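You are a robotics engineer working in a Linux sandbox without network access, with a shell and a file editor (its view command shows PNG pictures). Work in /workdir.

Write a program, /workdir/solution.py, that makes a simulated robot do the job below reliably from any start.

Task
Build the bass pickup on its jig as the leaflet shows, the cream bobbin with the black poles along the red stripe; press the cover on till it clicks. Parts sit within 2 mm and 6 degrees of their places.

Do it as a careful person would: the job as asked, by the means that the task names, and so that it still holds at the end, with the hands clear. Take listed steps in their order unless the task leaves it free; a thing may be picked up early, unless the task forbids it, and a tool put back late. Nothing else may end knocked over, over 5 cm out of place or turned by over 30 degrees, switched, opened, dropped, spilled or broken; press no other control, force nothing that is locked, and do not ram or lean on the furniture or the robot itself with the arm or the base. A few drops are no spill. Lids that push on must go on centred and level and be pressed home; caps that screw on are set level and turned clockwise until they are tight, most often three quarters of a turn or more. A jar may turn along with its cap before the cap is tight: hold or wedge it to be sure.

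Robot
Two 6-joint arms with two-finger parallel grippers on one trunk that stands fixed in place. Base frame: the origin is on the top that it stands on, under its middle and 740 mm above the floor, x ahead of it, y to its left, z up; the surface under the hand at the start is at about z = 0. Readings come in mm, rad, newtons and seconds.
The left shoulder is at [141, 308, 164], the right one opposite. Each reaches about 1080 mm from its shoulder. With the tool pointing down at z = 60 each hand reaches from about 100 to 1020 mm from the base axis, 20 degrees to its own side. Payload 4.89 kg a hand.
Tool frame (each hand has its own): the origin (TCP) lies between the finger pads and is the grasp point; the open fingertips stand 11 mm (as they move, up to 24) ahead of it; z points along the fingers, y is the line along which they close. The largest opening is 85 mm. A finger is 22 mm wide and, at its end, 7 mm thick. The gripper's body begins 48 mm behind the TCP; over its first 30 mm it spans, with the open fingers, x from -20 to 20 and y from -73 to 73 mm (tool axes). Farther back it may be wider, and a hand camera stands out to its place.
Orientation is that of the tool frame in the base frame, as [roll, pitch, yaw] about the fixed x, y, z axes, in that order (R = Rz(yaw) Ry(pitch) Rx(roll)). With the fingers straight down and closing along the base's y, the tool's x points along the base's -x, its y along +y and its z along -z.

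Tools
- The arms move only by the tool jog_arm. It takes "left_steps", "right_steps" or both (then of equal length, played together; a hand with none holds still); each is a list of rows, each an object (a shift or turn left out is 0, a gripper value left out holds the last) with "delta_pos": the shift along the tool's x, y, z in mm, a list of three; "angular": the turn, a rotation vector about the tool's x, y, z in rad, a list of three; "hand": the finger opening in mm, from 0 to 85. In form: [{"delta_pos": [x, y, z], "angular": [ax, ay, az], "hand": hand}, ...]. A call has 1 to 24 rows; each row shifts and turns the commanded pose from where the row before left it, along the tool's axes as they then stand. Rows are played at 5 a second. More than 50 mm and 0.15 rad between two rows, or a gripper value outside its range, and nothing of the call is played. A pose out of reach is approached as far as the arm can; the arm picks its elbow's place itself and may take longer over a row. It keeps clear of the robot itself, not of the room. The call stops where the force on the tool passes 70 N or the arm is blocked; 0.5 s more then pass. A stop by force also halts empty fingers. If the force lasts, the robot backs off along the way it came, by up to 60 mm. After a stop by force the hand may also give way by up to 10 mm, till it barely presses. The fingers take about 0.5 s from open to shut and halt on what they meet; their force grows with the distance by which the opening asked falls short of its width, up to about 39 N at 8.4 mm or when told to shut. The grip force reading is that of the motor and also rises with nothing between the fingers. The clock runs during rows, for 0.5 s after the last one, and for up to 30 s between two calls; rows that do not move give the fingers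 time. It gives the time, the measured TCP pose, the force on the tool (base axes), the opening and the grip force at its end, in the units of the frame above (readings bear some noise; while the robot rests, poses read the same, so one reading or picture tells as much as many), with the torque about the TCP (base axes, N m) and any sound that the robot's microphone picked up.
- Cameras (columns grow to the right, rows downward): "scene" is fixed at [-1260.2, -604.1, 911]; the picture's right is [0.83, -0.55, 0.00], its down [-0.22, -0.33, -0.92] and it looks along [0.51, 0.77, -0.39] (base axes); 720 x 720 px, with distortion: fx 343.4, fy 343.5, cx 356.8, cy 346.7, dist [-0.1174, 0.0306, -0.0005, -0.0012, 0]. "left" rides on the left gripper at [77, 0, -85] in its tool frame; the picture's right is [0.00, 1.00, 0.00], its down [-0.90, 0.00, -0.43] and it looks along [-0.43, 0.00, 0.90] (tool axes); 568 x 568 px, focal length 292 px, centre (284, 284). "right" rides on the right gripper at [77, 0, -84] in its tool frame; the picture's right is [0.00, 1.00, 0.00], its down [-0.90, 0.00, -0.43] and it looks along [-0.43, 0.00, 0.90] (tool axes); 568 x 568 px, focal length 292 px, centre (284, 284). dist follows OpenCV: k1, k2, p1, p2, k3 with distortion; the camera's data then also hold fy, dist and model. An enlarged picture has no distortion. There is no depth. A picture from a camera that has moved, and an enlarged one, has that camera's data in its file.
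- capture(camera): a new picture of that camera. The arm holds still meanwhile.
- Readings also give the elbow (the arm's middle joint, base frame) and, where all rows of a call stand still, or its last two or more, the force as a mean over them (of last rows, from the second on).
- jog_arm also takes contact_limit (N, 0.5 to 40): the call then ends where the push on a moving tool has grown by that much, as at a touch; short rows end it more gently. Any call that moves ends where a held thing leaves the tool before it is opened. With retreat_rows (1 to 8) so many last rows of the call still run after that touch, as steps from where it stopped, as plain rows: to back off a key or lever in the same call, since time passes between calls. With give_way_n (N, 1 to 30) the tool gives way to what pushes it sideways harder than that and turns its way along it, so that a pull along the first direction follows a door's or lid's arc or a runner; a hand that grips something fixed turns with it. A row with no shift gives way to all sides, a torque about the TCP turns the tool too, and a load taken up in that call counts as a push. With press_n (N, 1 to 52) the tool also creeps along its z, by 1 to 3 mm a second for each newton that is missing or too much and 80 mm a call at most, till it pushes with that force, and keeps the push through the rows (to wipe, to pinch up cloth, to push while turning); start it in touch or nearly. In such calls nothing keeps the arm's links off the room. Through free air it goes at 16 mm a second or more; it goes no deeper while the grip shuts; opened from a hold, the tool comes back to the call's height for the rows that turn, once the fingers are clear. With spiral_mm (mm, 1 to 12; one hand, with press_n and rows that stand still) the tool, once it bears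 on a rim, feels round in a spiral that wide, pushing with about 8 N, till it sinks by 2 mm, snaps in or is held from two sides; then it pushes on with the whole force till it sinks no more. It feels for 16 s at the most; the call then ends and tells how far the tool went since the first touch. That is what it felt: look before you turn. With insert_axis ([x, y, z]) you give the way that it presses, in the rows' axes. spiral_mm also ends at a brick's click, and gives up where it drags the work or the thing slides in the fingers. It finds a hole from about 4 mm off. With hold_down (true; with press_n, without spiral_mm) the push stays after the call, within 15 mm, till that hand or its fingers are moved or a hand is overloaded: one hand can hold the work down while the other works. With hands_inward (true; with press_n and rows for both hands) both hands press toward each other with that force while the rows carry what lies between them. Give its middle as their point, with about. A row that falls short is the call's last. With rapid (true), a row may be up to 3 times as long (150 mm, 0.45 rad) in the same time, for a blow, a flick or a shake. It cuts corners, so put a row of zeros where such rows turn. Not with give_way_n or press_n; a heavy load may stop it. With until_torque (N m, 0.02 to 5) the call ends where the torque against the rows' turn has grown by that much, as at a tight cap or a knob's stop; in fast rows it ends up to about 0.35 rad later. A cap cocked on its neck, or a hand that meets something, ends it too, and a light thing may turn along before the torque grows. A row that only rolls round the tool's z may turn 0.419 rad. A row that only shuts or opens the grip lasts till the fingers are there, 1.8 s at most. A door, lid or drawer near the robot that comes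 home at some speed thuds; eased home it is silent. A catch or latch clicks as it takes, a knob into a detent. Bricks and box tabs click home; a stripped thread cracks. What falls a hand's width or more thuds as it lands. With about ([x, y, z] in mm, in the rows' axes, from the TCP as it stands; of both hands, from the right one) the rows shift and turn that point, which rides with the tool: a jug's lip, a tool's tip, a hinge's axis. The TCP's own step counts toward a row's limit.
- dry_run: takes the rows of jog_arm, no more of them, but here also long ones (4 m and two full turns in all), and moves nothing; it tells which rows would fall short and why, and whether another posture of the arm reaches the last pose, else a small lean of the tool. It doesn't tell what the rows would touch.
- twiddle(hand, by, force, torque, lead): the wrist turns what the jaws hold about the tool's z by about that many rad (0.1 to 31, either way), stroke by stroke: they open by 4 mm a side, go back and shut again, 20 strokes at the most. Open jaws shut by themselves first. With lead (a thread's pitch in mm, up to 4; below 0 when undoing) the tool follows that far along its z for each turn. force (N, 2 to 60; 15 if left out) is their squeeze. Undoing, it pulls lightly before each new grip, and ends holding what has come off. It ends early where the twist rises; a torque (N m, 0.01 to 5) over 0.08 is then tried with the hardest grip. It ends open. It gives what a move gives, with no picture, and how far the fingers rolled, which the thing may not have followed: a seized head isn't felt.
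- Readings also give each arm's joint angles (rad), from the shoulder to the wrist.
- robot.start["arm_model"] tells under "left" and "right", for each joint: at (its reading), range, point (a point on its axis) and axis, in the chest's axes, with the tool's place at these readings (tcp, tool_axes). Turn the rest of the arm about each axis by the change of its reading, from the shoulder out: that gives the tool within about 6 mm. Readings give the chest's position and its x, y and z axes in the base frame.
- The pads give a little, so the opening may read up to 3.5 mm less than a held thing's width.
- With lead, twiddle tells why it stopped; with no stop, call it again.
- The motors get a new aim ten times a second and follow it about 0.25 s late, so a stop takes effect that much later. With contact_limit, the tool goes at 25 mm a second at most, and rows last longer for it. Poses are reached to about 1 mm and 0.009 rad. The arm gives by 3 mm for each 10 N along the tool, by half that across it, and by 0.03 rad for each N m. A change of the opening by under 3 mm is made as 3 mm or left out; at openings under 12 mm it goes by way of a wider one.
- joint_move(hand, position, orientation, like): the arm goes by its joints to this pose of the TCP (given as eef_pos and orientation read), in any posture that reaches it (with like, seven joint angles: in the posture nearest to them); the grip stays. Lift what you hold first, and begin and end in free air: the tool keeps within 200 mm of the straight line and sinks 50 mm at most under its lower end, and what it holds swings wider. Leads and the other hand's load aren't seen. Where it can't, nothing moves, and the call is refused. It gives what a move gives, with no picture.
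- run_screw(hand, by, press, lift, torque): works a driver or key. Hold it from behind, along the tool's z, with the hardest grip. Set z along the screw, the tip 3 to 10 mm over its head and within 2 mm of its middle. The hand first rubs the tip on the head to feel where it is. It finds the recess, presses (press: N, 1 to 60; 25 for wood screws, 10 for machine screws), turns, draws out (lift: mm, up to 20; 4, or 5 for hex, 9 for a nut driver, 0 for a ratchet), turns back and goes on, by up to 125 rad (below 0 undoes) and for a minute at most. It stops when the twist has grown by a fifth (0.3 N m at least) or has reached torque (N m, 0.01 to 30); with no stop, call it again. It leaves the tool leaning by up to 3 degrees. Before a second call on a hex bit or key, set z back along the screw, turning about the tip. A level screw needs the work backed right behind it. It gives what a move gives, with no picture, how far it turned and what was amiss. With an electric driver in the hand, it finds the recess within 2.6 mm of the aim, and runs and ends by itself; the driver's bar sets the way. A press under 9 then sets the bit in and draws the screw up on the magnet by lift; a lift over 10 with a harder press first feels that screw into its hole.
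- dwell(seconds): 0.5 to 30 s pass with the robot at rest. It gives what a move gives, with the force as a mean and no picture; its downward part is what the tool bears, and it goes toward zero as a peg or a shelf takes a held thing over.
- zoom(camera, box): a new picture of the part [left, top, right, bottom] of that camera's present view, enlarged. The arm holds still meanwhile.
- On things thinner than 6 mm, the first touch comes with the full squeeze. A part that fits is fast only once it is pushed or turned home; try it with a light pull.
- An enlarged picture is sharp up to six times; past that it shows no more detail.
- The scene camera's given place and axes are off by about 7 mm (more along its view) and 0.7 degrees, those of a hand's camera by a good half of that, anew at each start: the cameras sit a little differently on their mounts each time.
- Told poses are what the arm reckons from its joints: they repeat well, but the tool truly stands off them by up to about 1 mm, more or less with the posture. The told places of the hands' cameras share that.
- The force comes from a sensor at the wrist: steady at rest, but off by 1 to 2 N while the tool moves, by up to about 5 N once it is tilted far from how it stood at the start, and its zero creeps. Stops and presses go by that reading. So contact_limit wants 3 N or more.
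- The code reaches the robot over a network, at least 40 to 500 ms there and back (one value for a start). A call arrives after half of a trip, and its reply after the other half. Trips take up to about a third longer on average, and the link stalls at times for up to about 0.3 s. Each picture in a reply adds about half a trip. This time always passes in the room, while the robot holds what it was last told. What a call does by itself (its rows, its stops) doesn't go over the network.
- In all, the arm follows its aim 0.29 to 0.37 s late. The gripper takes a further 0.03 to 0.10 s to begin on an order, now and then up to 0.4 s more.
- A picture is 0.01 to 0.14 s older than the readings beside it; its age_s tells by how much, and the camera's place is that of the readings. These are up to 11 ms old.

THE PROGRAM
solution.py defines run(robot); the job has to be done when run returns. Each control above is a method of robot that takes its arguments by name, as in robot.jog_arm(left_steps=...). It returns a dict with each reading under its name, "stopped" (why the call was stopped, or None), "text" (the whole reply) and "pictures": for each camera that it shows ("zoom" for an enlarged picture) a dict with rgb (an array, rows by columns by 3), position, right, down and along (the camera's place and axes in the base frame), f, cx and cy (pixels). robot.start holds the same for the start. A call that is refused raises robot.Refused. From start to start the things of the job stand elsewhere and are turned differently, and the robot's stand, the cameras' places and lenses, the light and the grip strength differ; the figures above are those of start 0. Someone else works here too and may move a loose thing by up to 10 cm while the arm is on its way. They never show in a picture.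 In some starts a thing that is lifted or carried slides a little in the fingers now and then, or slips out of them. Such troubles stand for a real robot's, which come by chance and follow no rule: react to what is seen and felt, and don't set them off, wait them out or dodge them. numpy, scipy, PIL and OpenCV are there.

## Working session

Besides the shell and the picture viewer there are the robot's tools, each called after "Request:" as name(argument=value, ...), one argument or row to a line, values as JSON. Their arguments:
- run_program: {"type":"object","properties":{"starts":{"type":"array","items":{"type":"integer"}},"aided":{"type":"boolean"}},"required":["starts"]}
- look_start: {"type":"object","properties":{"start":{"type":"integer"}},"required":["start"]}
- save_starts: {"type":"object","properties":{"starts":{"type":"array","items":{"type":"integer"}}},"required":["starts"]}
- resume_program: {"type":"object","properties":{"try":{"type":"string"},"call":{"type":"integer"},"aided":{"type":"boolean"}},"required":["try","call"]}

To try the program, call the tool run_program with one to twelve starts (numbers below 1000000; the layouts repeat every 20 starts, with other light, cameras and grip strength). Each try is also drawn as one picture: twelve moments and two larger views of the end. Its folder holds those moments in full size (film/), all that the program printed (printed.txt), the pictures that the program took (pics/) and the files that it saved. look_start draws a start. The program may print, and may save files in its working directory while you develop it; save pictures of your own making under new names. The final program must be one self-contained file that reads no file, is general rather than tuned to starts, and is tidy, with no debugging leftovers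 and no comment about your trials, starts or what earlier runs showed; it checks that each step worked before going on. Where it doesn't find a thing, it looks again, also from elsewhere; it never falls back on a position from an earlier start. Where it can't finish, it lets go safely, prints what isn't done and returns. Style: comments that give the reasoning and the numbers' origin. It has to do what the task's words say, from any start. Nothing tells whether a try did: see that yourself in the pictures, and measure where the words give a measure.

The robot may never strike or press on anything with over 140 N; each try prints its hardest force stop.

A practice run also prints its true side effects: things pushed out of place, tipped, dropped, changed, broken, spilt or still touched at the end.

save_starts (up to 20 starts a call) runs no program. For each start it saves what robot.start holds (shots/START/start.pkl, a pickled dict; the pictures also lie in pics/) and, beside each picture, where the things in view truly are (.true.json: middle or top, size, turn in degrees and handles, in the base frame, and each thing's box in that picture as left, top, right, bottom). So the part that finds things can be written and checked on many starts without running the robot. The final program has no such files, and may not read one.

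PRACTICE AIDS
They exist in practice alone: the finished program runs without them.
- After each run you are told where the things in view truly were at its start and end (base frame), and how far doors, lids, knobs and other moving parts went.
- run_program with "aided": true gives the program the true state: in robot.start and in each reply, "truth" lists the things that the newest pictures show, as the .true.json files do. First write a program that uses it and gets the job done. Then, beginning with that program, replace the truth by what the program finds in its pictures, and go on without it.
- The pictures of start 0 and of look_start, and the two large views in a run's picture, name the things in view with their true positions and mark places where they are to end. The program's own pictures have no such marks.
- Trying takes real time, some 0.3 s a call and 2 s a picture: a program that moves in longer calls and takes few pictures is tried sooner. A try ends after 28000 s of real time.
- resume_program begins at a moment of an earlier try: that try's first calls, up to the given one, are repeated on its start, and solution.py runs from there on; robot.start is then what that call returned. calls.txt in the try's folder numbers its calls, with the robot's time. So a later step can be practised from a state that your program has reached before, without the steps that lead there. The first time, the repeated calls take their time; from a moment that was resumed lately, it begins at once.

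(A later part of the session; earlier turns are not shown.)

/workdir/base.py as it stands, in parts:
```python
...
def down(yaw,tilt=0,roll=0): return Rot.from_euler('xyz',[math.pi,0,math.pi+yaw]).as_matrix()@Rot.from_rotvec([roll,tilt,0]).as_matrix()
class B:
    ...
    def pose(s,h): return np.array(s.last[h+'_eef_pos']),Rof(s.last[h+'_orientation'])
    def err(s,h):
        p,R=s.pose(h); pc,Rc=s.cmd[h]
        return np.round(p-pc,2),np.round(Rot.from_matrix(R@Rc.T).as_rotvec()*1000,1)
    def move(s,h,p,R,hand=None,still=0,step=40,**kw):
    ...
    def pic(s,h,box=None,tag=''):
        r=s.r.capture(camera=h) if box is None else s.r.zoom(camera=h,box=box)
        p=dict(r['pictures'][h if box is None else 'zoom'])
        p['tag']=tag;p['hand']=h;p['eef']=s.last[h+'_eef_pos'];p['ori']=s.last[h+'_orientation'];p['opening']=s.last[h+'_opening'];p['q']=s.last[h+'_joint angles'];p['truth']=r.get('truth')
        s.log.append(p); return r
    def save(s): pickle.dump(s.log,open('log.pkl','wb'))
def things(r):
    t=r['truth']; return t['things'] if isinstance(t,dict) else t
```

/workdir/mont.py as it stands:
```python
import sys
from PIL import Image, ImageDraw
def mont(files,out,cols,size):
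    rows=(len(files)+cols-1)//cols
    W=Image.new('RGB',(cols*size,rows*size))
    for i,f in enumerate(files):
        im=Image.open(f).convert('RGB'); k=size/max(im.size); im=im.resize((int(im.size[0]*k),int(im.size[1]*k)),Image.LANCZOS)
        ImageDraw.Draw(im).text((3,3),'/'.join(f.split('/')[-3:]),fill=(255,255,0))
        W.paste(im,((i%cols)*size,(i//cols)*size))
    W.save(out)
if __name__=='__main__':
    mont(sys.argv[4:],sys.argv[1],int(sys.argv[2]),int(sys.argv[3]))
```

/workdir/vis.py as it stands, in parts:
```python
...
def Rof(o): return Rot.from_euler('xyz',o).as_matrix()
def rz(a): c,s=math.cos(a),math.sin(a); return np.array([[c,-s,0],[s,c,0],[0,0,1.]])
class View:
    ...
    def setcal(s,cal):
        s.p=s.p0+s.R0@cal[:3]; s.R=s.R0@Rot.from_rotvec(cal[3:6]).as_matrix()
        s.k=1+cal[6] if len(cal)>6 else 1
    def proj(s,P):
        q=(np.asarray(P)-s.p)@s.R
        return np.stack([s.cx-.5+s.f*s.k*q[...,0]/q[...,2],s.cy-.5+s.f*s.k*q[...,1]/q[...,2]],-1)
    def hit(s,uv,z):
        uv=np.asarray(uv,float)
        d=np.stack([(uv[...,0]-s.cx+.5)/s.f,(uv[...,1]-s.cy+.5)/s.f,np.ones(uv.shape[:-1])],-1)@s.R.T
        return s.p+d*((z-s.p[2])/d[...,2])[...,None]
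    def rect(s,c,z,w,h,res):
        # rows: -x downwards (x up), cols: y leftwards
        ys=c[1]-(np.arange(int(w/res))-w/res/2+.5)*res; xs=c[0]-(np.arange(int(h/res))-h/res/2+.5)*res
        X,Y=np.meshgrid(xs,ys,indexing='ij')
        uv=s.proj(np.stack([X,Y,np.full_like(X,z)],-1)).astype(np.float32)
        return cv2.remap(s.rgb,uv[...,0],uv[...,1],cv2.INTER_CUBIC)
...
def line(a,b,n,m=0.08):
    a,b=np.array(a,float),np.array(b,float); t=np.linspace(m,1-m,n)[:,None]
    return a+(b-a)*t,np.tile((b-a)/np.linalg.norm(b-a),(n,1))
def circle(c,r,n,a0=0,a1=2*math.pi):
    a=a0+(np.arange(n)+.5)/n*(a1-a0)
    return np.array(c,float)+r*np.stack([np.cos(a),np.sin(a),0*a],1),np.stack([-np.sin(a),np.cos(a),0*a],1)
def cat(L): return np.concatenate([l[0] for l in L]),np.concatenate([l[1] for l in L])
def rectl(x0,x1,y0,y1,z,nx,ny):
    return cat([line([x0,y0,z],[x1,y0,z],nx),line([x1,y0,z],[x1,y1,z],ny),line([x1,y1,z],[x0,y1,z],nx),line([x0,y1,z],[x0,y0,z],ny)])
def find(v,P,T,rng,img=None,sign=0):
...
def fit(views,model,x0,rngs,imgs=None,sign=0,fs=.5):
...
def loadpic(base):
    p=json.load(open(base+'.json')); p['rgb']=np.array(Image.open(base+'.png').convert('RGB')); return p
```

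```bash
cd /workdir; cat > t2.py <<'E'
from vis import *
np.set_printoptions(precision=3,suppress=True,linewidth=150)
L=pickle.load(open('runs/003_start14/log.pkl','rb'))
V=[View(p) for p in L if p['tag']=='cal']
I=[v.img[...,0]-v.img[...,1] for v in V]
def model(x,v):
    P,T=rectl(-x[4]/2,x[4]/2,-x[5]/2,x[5]/2,0,8,30)
    return P@rz(x[3]).T+x[:3],T@rz(x[3]).T
M=[]
for v,i in zip(V,I):
    m=((v.img[...,0]>1.9*v.img[...,1])&(i>40)).astype(np.uint8)
    n,lab,st,ce=cv2.connectedComponentsWithStats(m); k=1+st[1:,4].argmax()
    ys,xs=np.nonzero(lab==k); P=v.hit(np.stack([xs,ys],1),27); c=(P.min(0)+P.max(0))/2
    x,r=fit([v],lambda x,v:model([x[0],x[1],27,*x[2:]],v),[c[0],c[1],0,7,126],[5,3,2],[i])
    print(x,r.std())
    M.append(find(v,*model([x[0],x[1],27,*x[2:]],v),2,i))
for mode in 'ab':
  if mode=='b':
    for v in V: v.p0=np.array(v.meta['eef'])+Rof(v.meta['ori'])@[77,0,-85]
  for free in (0,1,2):
    def res(z):
        out=[]
        for v,(q,n,ok) in zip(V,M):
            v.setcal(np.r_[z[6:12],z[12] if free==2 else 0]); out.append(((v.proj(model(z[:6],v)[0])-q)*n).sum(1)[ok])
        return np.concatenate(out+[[(z[2]-27)*(100 if free==0 else 0),z[12]*.01]])
    s=least_squares(res,[270,-30,27,0,7,126]+[0]*7,x_scale='jac')
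    print(mode,free,s.x[:6],s.x[6:9],s.x[9:]*1000,s.fun.std())
    if free==1:
      res(s.x)
      for v,i in zip(V,I):
        x,r=fit([v],lambda x,v:model([*x,*s.x[4:6]],v),s.x[:4],[3,2],[i]); print('   ',x[:3]-s.x[:3],x[3]*1000,r.std())
E
python3 t2.py
```

```text
[270.246 -33.203   0.002   7.521 127.375] 0.12969223698214943
[271.152 -32.165   0.002   7.467 126.933] 0.0690191574566756
[271.14  -30.548   0.001   7.468 126.926] 0.10062506956467122
[268.369 -33.193   0.002   7.455 127.186] 0.07069272411175241
[267.371 -32.166   0.003   7.461 126.852] 0.09984062944433587
[267.182 -30.315   0.004   7.473 126.865] 0.06393772396303547
[269.293 -33.189   0.002   7.359 125.29 ] 0.13452511588620975
[271.91  -32.807   0.003   7.602 128.435] 0.17244518295696812
[270.505 -32.922   0.002   7.408 126.609] 0.138320923561218
[269.884 -33.056   0.002   7.622 128.34 ] 0.18735184505584918
a 0 [270.293 -31.195  27.007   0.      7.258 123.075] [ 1.867 -3.843  4.866] [-15.59   -0.282   1.629   0.   ] 0.549568443522279
a 1 [271.149 -31.2    29.721   0.      7.082 120.071] [ 1.739 -1.38   6.572] [-6.88   0.174  2.076  0.   ] 0.2334593357162476
    [ 0.114 -0.032 -0.018] 0.28310389471987607 0.14666497403578058
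    [-0.009 -0.098 -0.226] 0.0037573548568229868 0.07688566358012076
    [ 0.051 -0.104  0.128] 0.34329124256803273 0.10780825119329213
    [-0.102 -0.037 -0.043] 0.39030347833807194 0.07666504856549618
    [ 0.051 -0.146 -0.035] -0.033897323528930726 0.10856451280224368
    [-0.04   0.034 -0.009] -0.40530247612957 0.0621890007985471
    [-0.007  0.035 -0.028] 0.2119920766593704 0.13123449070963095
    [-0.032  0.139  0.049] 0.6715009557046017 0.17163842895644119
    [-0.019  0.086 -0.096] -0.013209748290925472 0.1378478178073366
    [-0.042  0.104  0.062] 0.03713414920988823 0.19720183088308527
a 2 [271.141 -31.201  29.727   0.      7.082 120.086] [ 1.74  -1.403  6.68 ] [-7.032  0.169  2.048 -0.975] 0.2330250444784223
b 0 [270.817 -30.097  27.007  -0.001   7.241 122.72 ] [ 1.558 -3.473  5.442] [-14.513   1.072   3.322   0.   ] 0.5855395069286004
b 1 [271.663 -30.103  29.688  -0.001   7.067 119.75 ] [ 1.425 -1.043  7.129] [-5.883  1.578  3.818  0.   ] 0.31625323300017477
    [0.125 0.06  0.117] -1.039851601384459 0.14612584823277597
    [-0.064 -0.076  0.184] -0.9524921302990674 0.07905811946185773
    [0.135 0.256 0.045] -0.8472300960489396 0.09549266565245923
    [ 0.109 -0.189 -0.352] -0.7071182138346255 0.07593716218923333
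    [ 0.013 -0.148  0.052] -0.6676969898301364 0.10638411193800494
    [-0.022 -0.008 -0.058] -1.686074560043166 0.059680239793447346
    [-0.09  -0.026  0.337] -1.107641055090675 0.1337323309262799
    [-0.077  0.026  0.164] -1.007001861635406 0.17343329727706613
    [-0.181  0.014 -0.018] -1.589826561331287 0.1361953398804594
    [-0.147  0.036  0.15 ] -1.1366789005188151 0.2007787729479231
b 2 [271.643 -30.104  29.702  -0.001   7.068 119.787] [ 1.429 -1.098  7.383] [-6.243  1.566  3.759 -2.278] 0.31436534221529555
```

```bash
cd /workdir; cat > t3.py <<'E'
from vis import *
np.set_printoptions(precision=2,suppress=True,linewidth=150)
cal=np.array([1.739,-1.38,6.572,-6.88e-3,.174e-3,2.076e-3])
P='runs/002_start14/pics/'
V={k:View(loadpic(P+k),cal) for k in ['015_zoom','019_zoom','022_zoom','025_zoom']}
ims=[V['015_zoom'].rect([305,-31.2],29.3,150,90,.16),V['019_zoom'].rect([410,123.8],26.3,150,90,.16),V['022_zoom'].rect([431,-30],22.3,150,90,.16),V['025_zoom'].rect([434,-190],18.3,150,90,.16)]
for im in ims:
    im[:]=(255*(im/255.)**.7).astype(np.uint8)
    for k in range(-7,8):
        x=int(150/.16/2+k*10/.16); im[:8,x]=(255,255,0)
    for k in range(-4,5):
        y=int(90/.16/2+k*10/.16); im[y,:8]=(255,255,0)
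Image.fromarray(np.vstack([np.hstack(ims[:2]),np.hstack(ims[2:])])).save('m1.png')
E
python3 t3.py
```

```text
(no output)
```

View /workdir/m1.png

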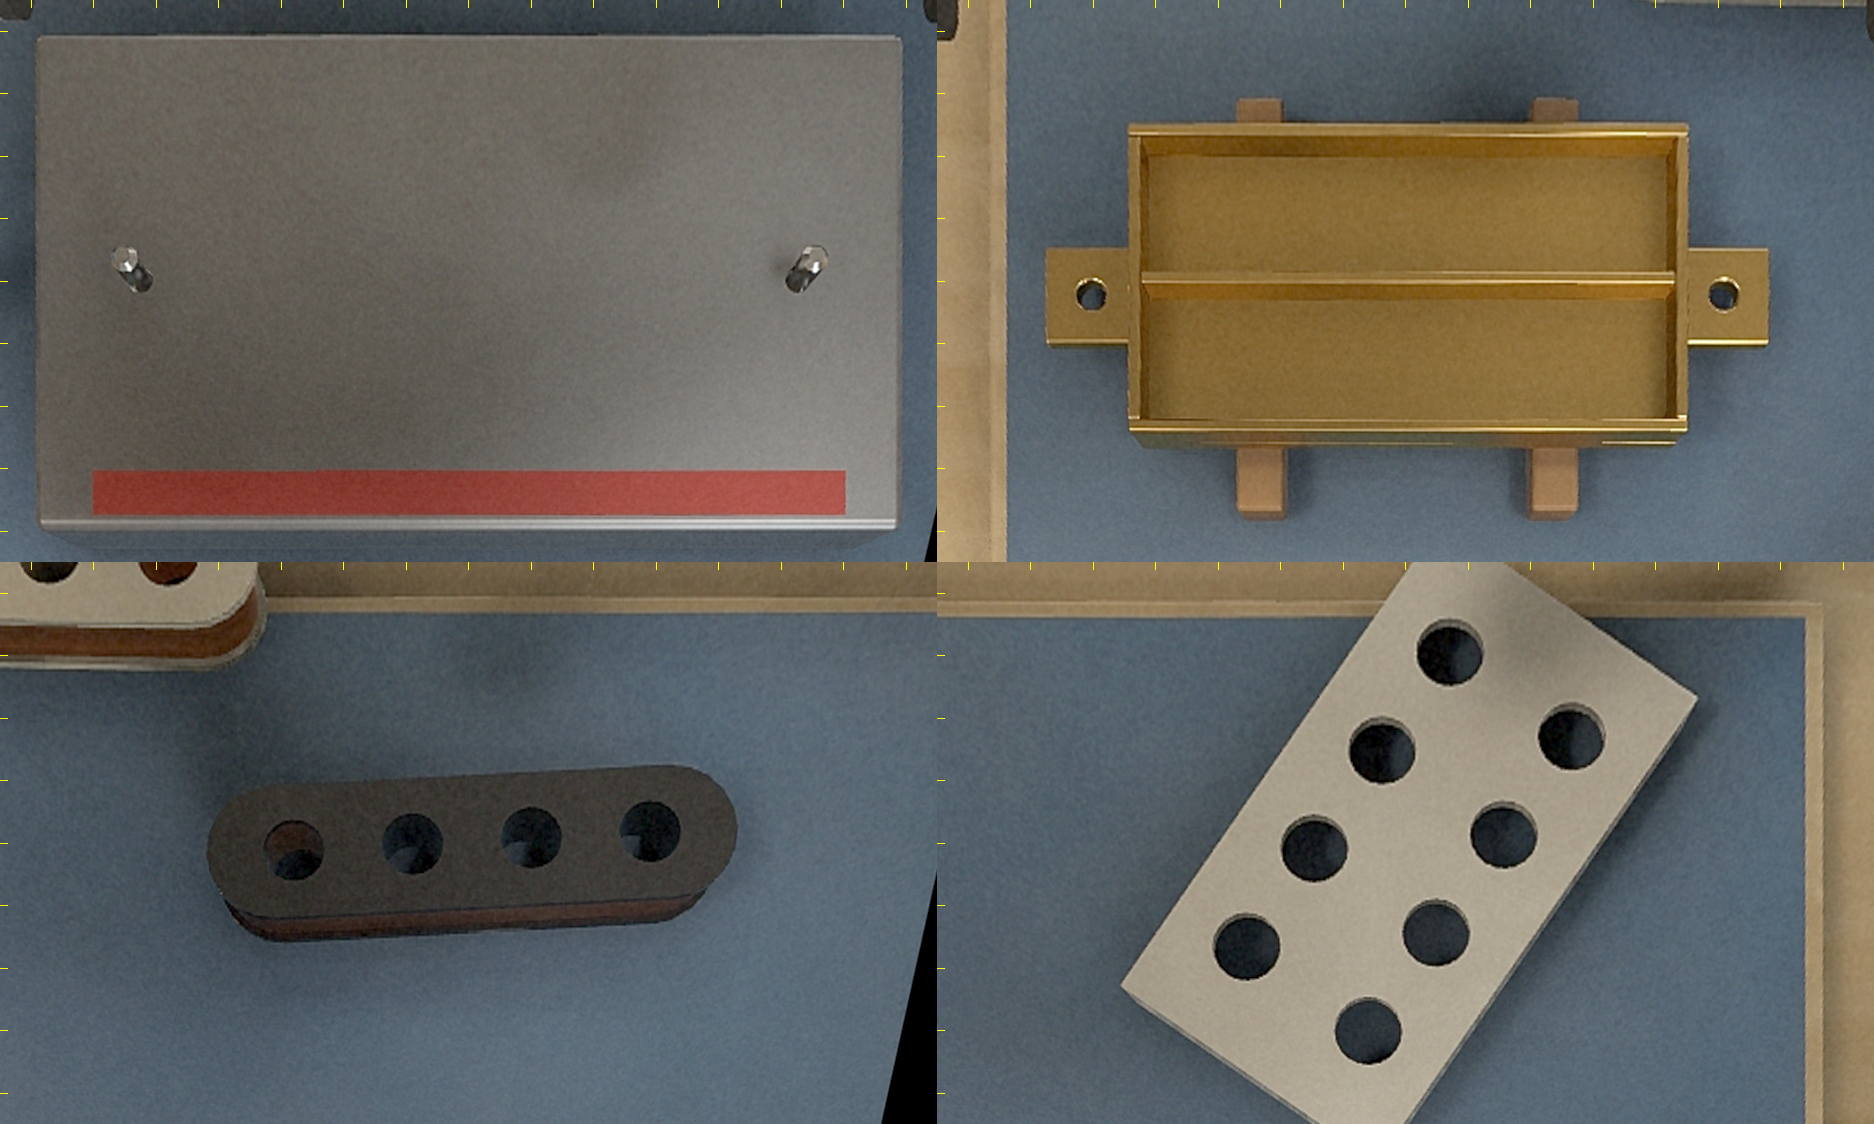

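```bash
cd /workdir; cat > t4.py <<'E'
from vis import *
np.set_printoptions(precision=2,suppress=True,linewidth=150)
cal=np.array([1.739,-1.38,6.572,-6.88e-3,.174e-3,2.076e-3])
P='runs/002_start14/pics/'
V={k:View(loadpic(P+k),cal) for k in ['015_zoom','019_zoom','022_zoom','025_zoom']}
def place(PT,x): return PT[0]@rz(x[3]).T+x[:3],PT[1]@rz(x[3]).T
def stad(L,W):
    a=(L-W)/2
    return cat([line([-a,-W/2,0],[a,-W/2,0],20),circle([a,0,0],W/2,14,-math.pi/2,math.pi/2),line([a,W/2,0],[-a,W/2,0],20),circle([-a,0,0],W/2,14,math.pi/2,1.5*math.pi)])
def bob(x,v): return place(cat([stad(x[3],x[4])]+[circle([k*x[5],0,0],x[6]/2,24) for k in(-1.5,-.5,.5,1.5)]),[x[0],x[1],22.3,x[2]])
x,r=fit([V['022_zoom']],bob,[431.3,-30.5,math.radians(-87.5),85,21,19,9.7],[3,2,2,1.5]);print('bob',x,r.std())
def cov(x,v): return place(cat([rectl(-x[3]/2,x[3]/2,-x[4]/2,x[4]/2,0,20,12)]+[circle([k*x[5],j*x[7]/2,0],x[6]/2,24) for k in(-1.5,-.5,.5,1.5) for j in(-1,1)]),[x[0],x[1],18.3,x[2]])
x,r=fit([V['025_zoom']],cov,[434,-190.5,math.radians(145),90,50,19,10.5,23.5],[5,3,2,2,1.5]);print('cov',x,r.std())
def base(x,v): return place(cat([rectl(-x[3]/2,x[3]/2,-x[4]/2,x[4]/2,0,20,12)]+[circle([k*x[5],0,-x[7]],x[6]/2,24) for k in(-1,1)]),[x[0],x[1],26.3,x[2]])
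x,r=fit([V['019_zoom']],base,[410.5,123.5,math.radians(-90),89.5,49.3,52.5,5,7],[3,2,2,1.5]);print('base',x,r.std())
v=V['015_zoom']
v=View(loadpic(P+'019_zoom'),cal)
a=V['025_zoom'].rect([361,-176.2],26.3,30,30,.05); b=V['015_zoom'].rect([305,22],29.3,30,30,.05); c=V['019_zoom'].rect([410,176],19.3,30,30,.05)
Image.fromarray(np.hstack([a,b,c])).save('m1.png')
def top(x,v): return circle([x[0],x[1],26.3],x[2]/2,40)
x,r=fit([V['025_zoom']],top,[361,-176.2,9.5],[5,3,2,1.5]);print('pole',x,r.std())
E
python3 t4.py
```

```text
bob [431.39 -30.55  -1.52  84.97  21.11  19.04   9.71] 0.533223150992134
cov [ 434.26 -190.55    2.54   90.49   49.93   19.11   10.71   23.71] 0.3267498910977082
base [410.63 123.4   -1.57  89.47  49.29  52.59   4.83   6.07] 0.341025625998325
pole [ 361.19 -176.88    8.97] 0.7301289928122352
```

View /workdir/m1.png

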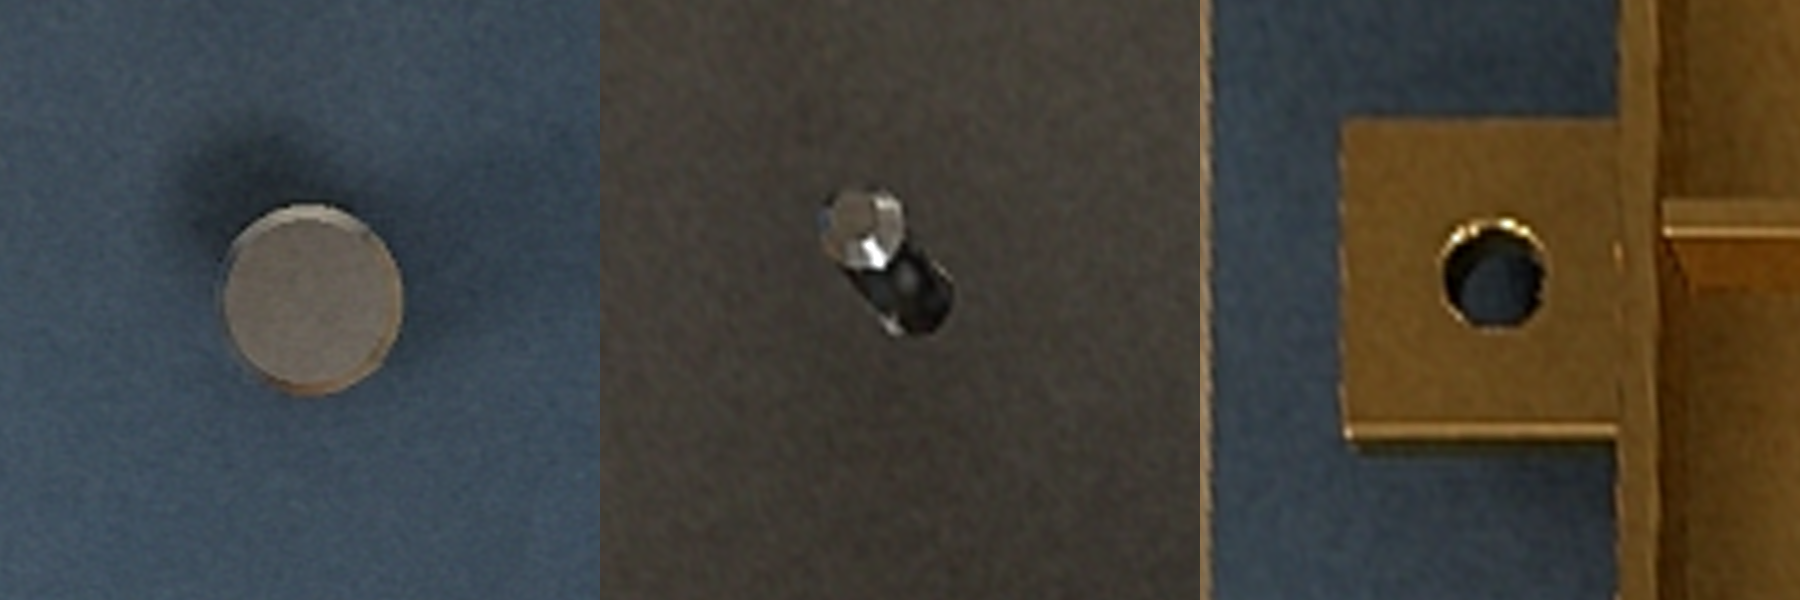

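```bash
cd /workdir
cat base.py > solution.py; cat >> solution.py <<'E'
PARK={'left':[430,500,370],'right':[430,-500,370]}
def run(robot):
    b=B(robot); T={}
    def note(r):
        for t in things(r): T[(t['name'],tuple(t['centre']))]=t
    for h in('left','right'):
        p,R=b.cmd[h]; b.move(h,[p[0],p[1],370],R)
    b.move('left',PARK['left'],down(0))
    b.move('right',[300,0,370],down(0),still=2)
    note(b.pic('right',None,'over'))
    J=[np.array(t['centre']) for t in T.values() if t['name']=='pickup jig'][0]; J[2]=0
    for h,s in(('right',-1),('left',1)):
        b.move(h,J+[0,s*130,260],down(0),still=2)
        note(b.pic(h,[0,0,340,340],'surv')); note(b.pic(h,[228,0,568,340],'surv'))
        for yaw,z in [(0,170),(1.57,100),(0,80),(-1.57,100)]:
            b.move(h,J+[-20,0,z]-down(yaw)[:,0]*15,down(yaw),still=3); b.pic(h,[84,0,484,400],'cal')
        b.move(h,J+[0,0,130],down(0))
        for t in list(T.values()):
            c=np.array(t['centre'])
            if not any(k in t['name'] for k in('pole','bobbin','cover','baseplate')) or (c[1]-J[1])*s<(0 if s>0 else -1e-6)+(1e-6 if s>0 else 0): continue
            p=np.array([c[0]+20,c[1],90]); 
            if c[0]>J[0]+130: p[0]=c[0]-10
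            p0,R0=b.cmd[h]
            out=[]
            for yaw in (0,1.57,-1.57):
                g=np.array([c[0],c[1],c[2]+22]); rows=[{'delta_pos':(R0.T@(g-p0)*[1,1,0]).tolist(),'angular':[0,0,-yaw]},{'delta_pos':[0,0,p0[2]-g[2]]}]
                r=robot.dry_run(**{h+'_steps':rows}); out.append(r['text'])
            print(h,t['name'],t['centre'],t['tilt'],out,[k for k in r if k not in('text',)])
            b.move(h,[p[0],p[1],130],down(0)); b.move(h,p,down(0),still=3); print('   err',b.err(h))
            if np.abs(b.err(h)[0]).max()>3: b.cmd[h]=b.pose(h)
            r=b.pic(h,[134,60,434,360],t['name']); b.log[-1]['target']=t
            b.move(h,[p[0],p[1],130],down(0))
        b.move(h,J+[0,s*130,370],down(0)); b.move(h,PARK[h],down(0))
    b.log.append({'tag':'all','things':list(T.values())})
    b.save()
E
```

```text
(no output)
```

Request:
run_program(
  starts=[4],
  aided=true,
)

```text
start 4: the program ran to its end; ended at 112 s after 117 calls; force stops 0; side effects: none; picture: runs/004_start4/film.png
truly, at the start (base frame, mm): brass baseplate middle [310.0, 125.0, 22.0], turned -90.0 degrees; cream wound bobbin middle [290.0, -30.0, 16.0], turned -93.0 degrees; black pole piece middle [148.0, 225.0, 9.0], turned 79.0 degrees; black wound bobbin middle [328.0, -156.0, 16.0], turned 10.0 degrees; silver pole piece middle [95.0, -203.0, 18.0], turned -132.0 degrees; pickup cover middle [341.0, -220.0, 14.0], turned 6.0 degrees; leaflet middle [510.0, -23.0, 133.0], turned -88.0 degrees; drum tension gauge middle [760.0, 160.0, 112.0], turned -90.0 degrees; drum key middle [729.0, 299.0, 66.0], turned -70.0 degrees; board wiper middle [750.0, -100.0, 75.0], turned -10.0 degrees; blue parts board middle [235.0, -30.0, 9.0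], turned -90.0 degrees; pickup jig middle [205.0, -30.0, 23.0], turned -90.0 degrees
truly, at the end (base frame, mm): brass baseplate middle [310.0, 125.0, 22.0], turned -90.0 degrees; cream wound bobbin middle [290.0, -30.0, 16.0], turned -93.0 degrees; black pole piece middle [111.0, 39.0, 18.0], turned 67.0 degrees; black wound bobbin middle [328.0, -156.0, 16.0], turned 10.0 degrees; silver pole piece middle [223.0, -207.0, 18.0], turned -47.0 degrees; silver pole piece middle [95.0, -203.0, 18.0], turned -132.0 degrees; pickup cover middle [341.0, -220.0, 14.0], turned 6.0 degrees
ay([ 1.6, -1. , -1.6]))
left black pole piece [148.0, 225.0, 9.0] 0 ["left hand would fall short: row 2 (row 2: the arm would meet the robot's body; short by 67.0 mm and 0.0 rad; no clear posture reaches the last pose from here; it does with the tool turned by [0.192, 0.192, 0.0] rad about the base axes)", "left hand would fall short: row 2 (row 2: the arm would meet the robot's body; short by 33.0 mm and 0.0 rad; no clear posture reaches the last pose from here; it does with the tool turned by [0.0, -0.262, 0.0] rad about the base axes)", "left hand would fall short: row 2 (row 2: the arm would meet the robot's body; short by 33.0 mm and 0.0 rad; no clear posture reaches the last pose from here; it does with the tool turned by [0.0, 0.262, 0.0] rad about the base axes)"] ['stopped', 'left hand would fall short', 'truth', 'pictures']
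   err (array([0.2, 0.7, 0.6]), array([ 1.6, -2. , -1.6]))
left black pole piece [281.0, 227.0, 9.0] 0 ['every row is in reach', 'every row is in reach', 'every row is in reach'] ['stopped', 'every row is in reach', 'truth', 'pictures']
   err (array([0.1, 0.3, 0.2]), array([ 1.6, -1. , -1.6]))
left black pole piece [111.0, 39.0, 18.0] 0 ['every row is in reach', 'every row is in reach', 'every row is in reach'] ['stopped', 'every row is in reach', 'truth', 'pictures']
   err (array([0.2, 0.2, 0.3]), array([-0.4, -2. , -1.6]))
left black pole piece [214.0, 217.0, 9.0] 0 ['every row is in reach', 'every row is in reach', 'every row is in reach'] ['stopped', 'every row is in reach', 'truth', 'pictures']
   err (array([0.4, 0.6, 0.5]), array([ 1.6, -2. , -1.6]))
left silver pole piece [93.0, -4.0, 18.0] 0 ["left hand would fall short: row 2 (row 2: the arm would meet the robot's body; short by 51.0 mm and 0.0 rad; no clear posture reaches the last pose from here; it does with the tool turned by [-0.192, 0.192, 0.0] rad about the base axes)", "left hand would fall short: row 2 (row 2: the arm would meet the robot's body; short by 28.0 mm and 0.0 rad; no clear posture reaches the last pose from here; it does with the tool turned by [0.0, 0.524, 0.0] rad about the base axes)", "left hand would fall short: row 2 (row 2: the arm would meet the robot's body; short by 28.0 mm and 0.0 rad; no clear posture reaches the last pose from here; it does with the tool turned by [0.0, 0.524, 0.0] rad about the base axes)"] ['stopped', 'left hand would fall short', 'truth', 'pictures']
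   err (array([ 0.5, -0.1,  0.4]), array([-0.4, -2. , -1.6]))
```

```bash
cd /workdir; grep -v err runs/004_start4/printed.txt | sed -e "s/the arm would meet the robot's body/BODY/g; s/no clear posture reaches the last pose from here//g; s/every row is in reach/ok/g; s/\['stopped.*//; s/hand would fall short//g; s/rad about the base axes//g; s/it does with the tool turned by/lean/g"; P=runs/004_start4/pics; python3 mont.py m1.png 7 284 $(ls $P/*.png | tail -n +4)
```

```text
right cream wound bobbin [290.0, -30.0, 16.0] 0 ['ok', 'ok', 'ok'] 
right black wound bobbin [328.0, -156.0, 16.0] 0 ['ok', 'ok', 'ok'] 
right silver pole piece [223.0, -207.0, 18.0] 0 ['ok', 'ok', 'ok'] 
right silver pole piece [95.0, -203.0, 18.0] 0 ["right : row 2 (row 2: BODY; short by 18.0 mm and 0.0 rad; ; lean [-0.262, 0.0, 0.0] )", "right : row 2 (row 2: BODY; short by 18.0 mm and 0.0 rad; ; lean [-0.192, -0.192, 0.0] )", "right : row 2 (row 2: BODY; short by 18.0 mm and 0.0 rad; ; lean [0.0, 0.262, 0.0] )"] 
right silver pole piece [260.0, -141.0, 18.0] 0 ['ok', 'ok', 'ok'] 
right pickup cover [341.0, -220.0, 14.0] 0 ['ok', 'ok', 'ok'] 
left brass baseplate [310.0, 125.0, 22.0] 0 ['ok', 'ok', 'ok'] 
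left black pole piece [148.0, 225.0, 9.0] 0 ["left : row 2 (row 2: BODY; short by 67.0 mm and 0.0 rad; ; lean [0.192, 0.192, 0.0] )", "left : row 2 (row 2: BODY; short by 33.0 mm and 0.0 rad; ; lean [0.0, -0.262, 0.0] )", "left : row 2 (row 2: BODY; short by 33.0 mm and 0.0 rad; ; lean [0.0, 0.262, 0.0] )"] 
left black pole piece [281.0, 227.0, 9.0] 0 ['ok', 'ok', 'ok'] 
left black pole piece [111.0, 39.0, 18.0] 0 ['ok', 'ok', 'ok'] 
left black pole piece [214.0, 217.0, 9.0] 0 ['ok', 'ok', 'ok'] 
left silver pole piece [93.0, -4.0, 18.0] 0 ["left : row 2 (row 2: BODY; short by 51.0 mm and 0.0 rad; ; lean [-0.192, 0.192, 0.0] )", "left : row 2 (row 2: BODY; short by 28.0 mm and 0.0 rad; ; lean [0.0, 0.524, 0.0] )", "left : row 2 (row 2: BODY; short by 28.0 mm and 0.0 rad; ; lean [0.0, 0.524, 0.0] )"] 
```

View /workdir/m1.png

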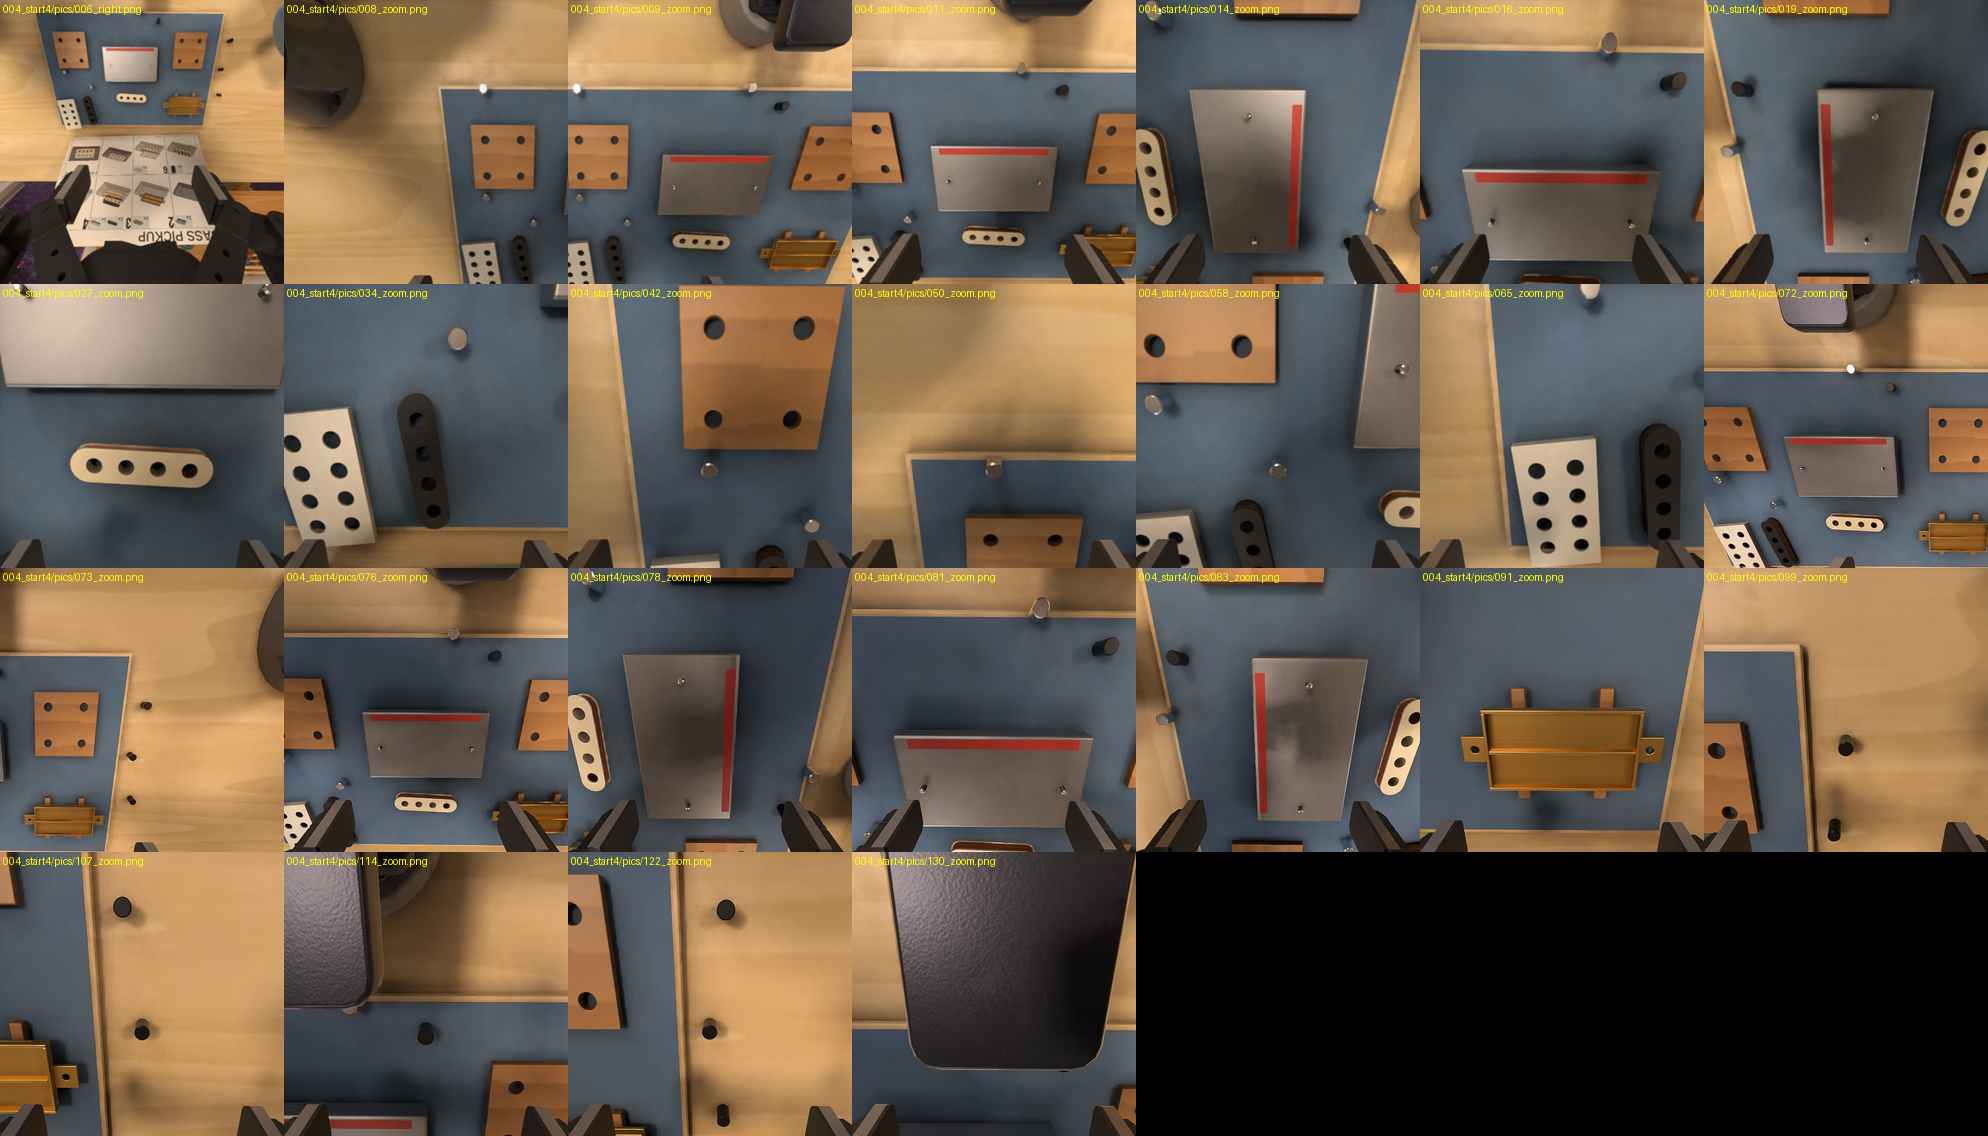

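View /workdir/runs/004_start4/film.png

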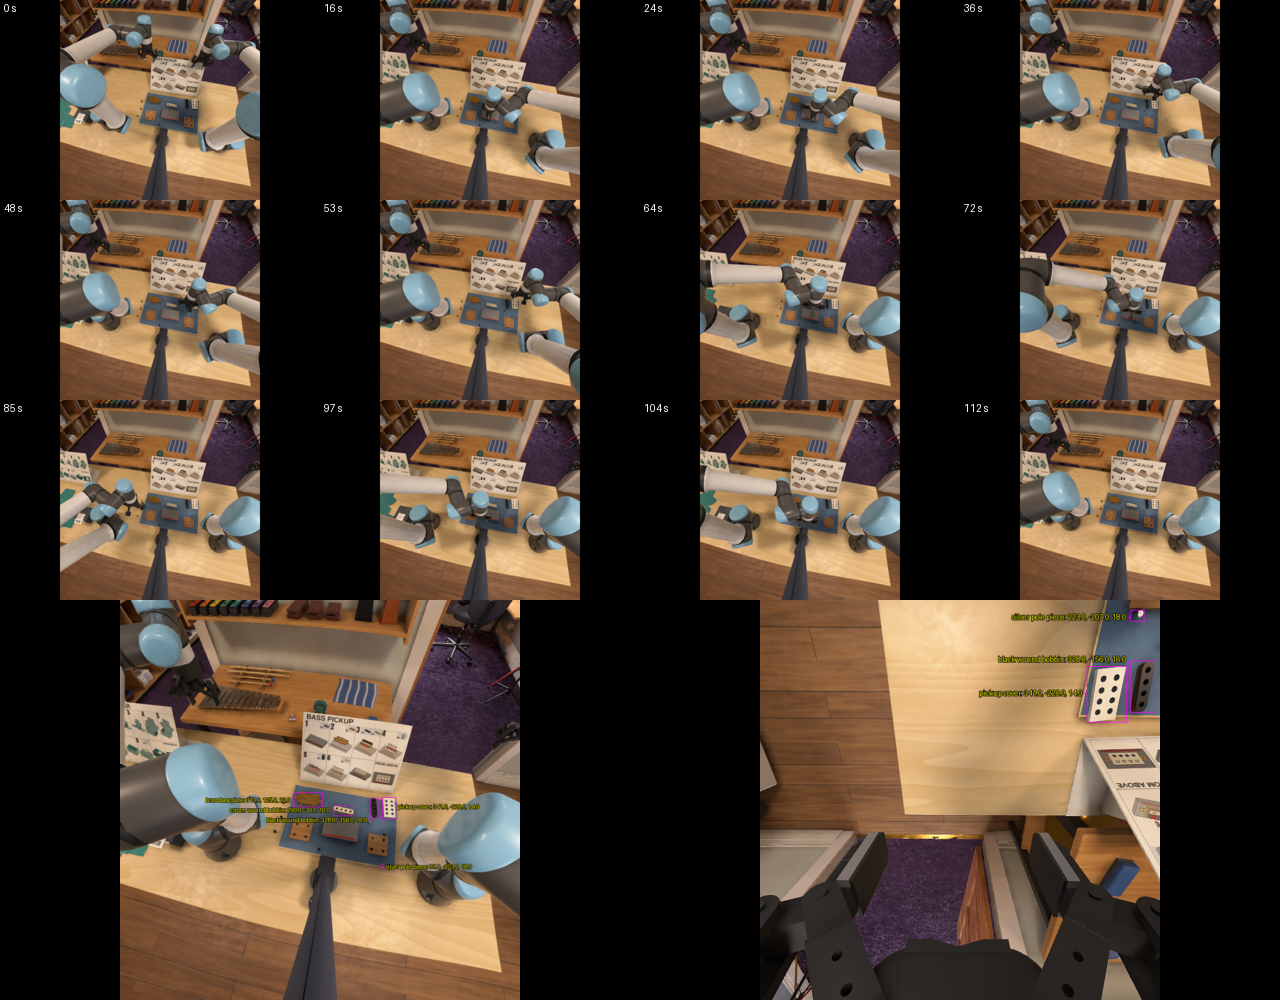

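```bash
cd /workdir
python3 - <<'E'
s=open('/workdir/solution.py').read()
s=s.replace("            print(h,t['name'],t['centre'],t['tilt'],out,[k for k in r if k not in('text',)])\n","            b.log.append({'tag':'dry','hand':h,'t':t,'out':out})\n").replace("; print('   err',b.err(h))","")
s=s.replace("            if c[0]>J[0]+130: p[0]=c[0]-10\n","            if c[0]>J[0]+130: p[0]=c[0]-10\n            p[0]=max(p[0],175 if abs(c[1])<100 else 140)\n")
s=s.replace("[134,60,434,360]","[134,60,434,360] if p[0]-c[0]<30 else [134,0,434,300]")
open('/workdir/solution.py','w').write(s)
E
```

```text
(no output)
```

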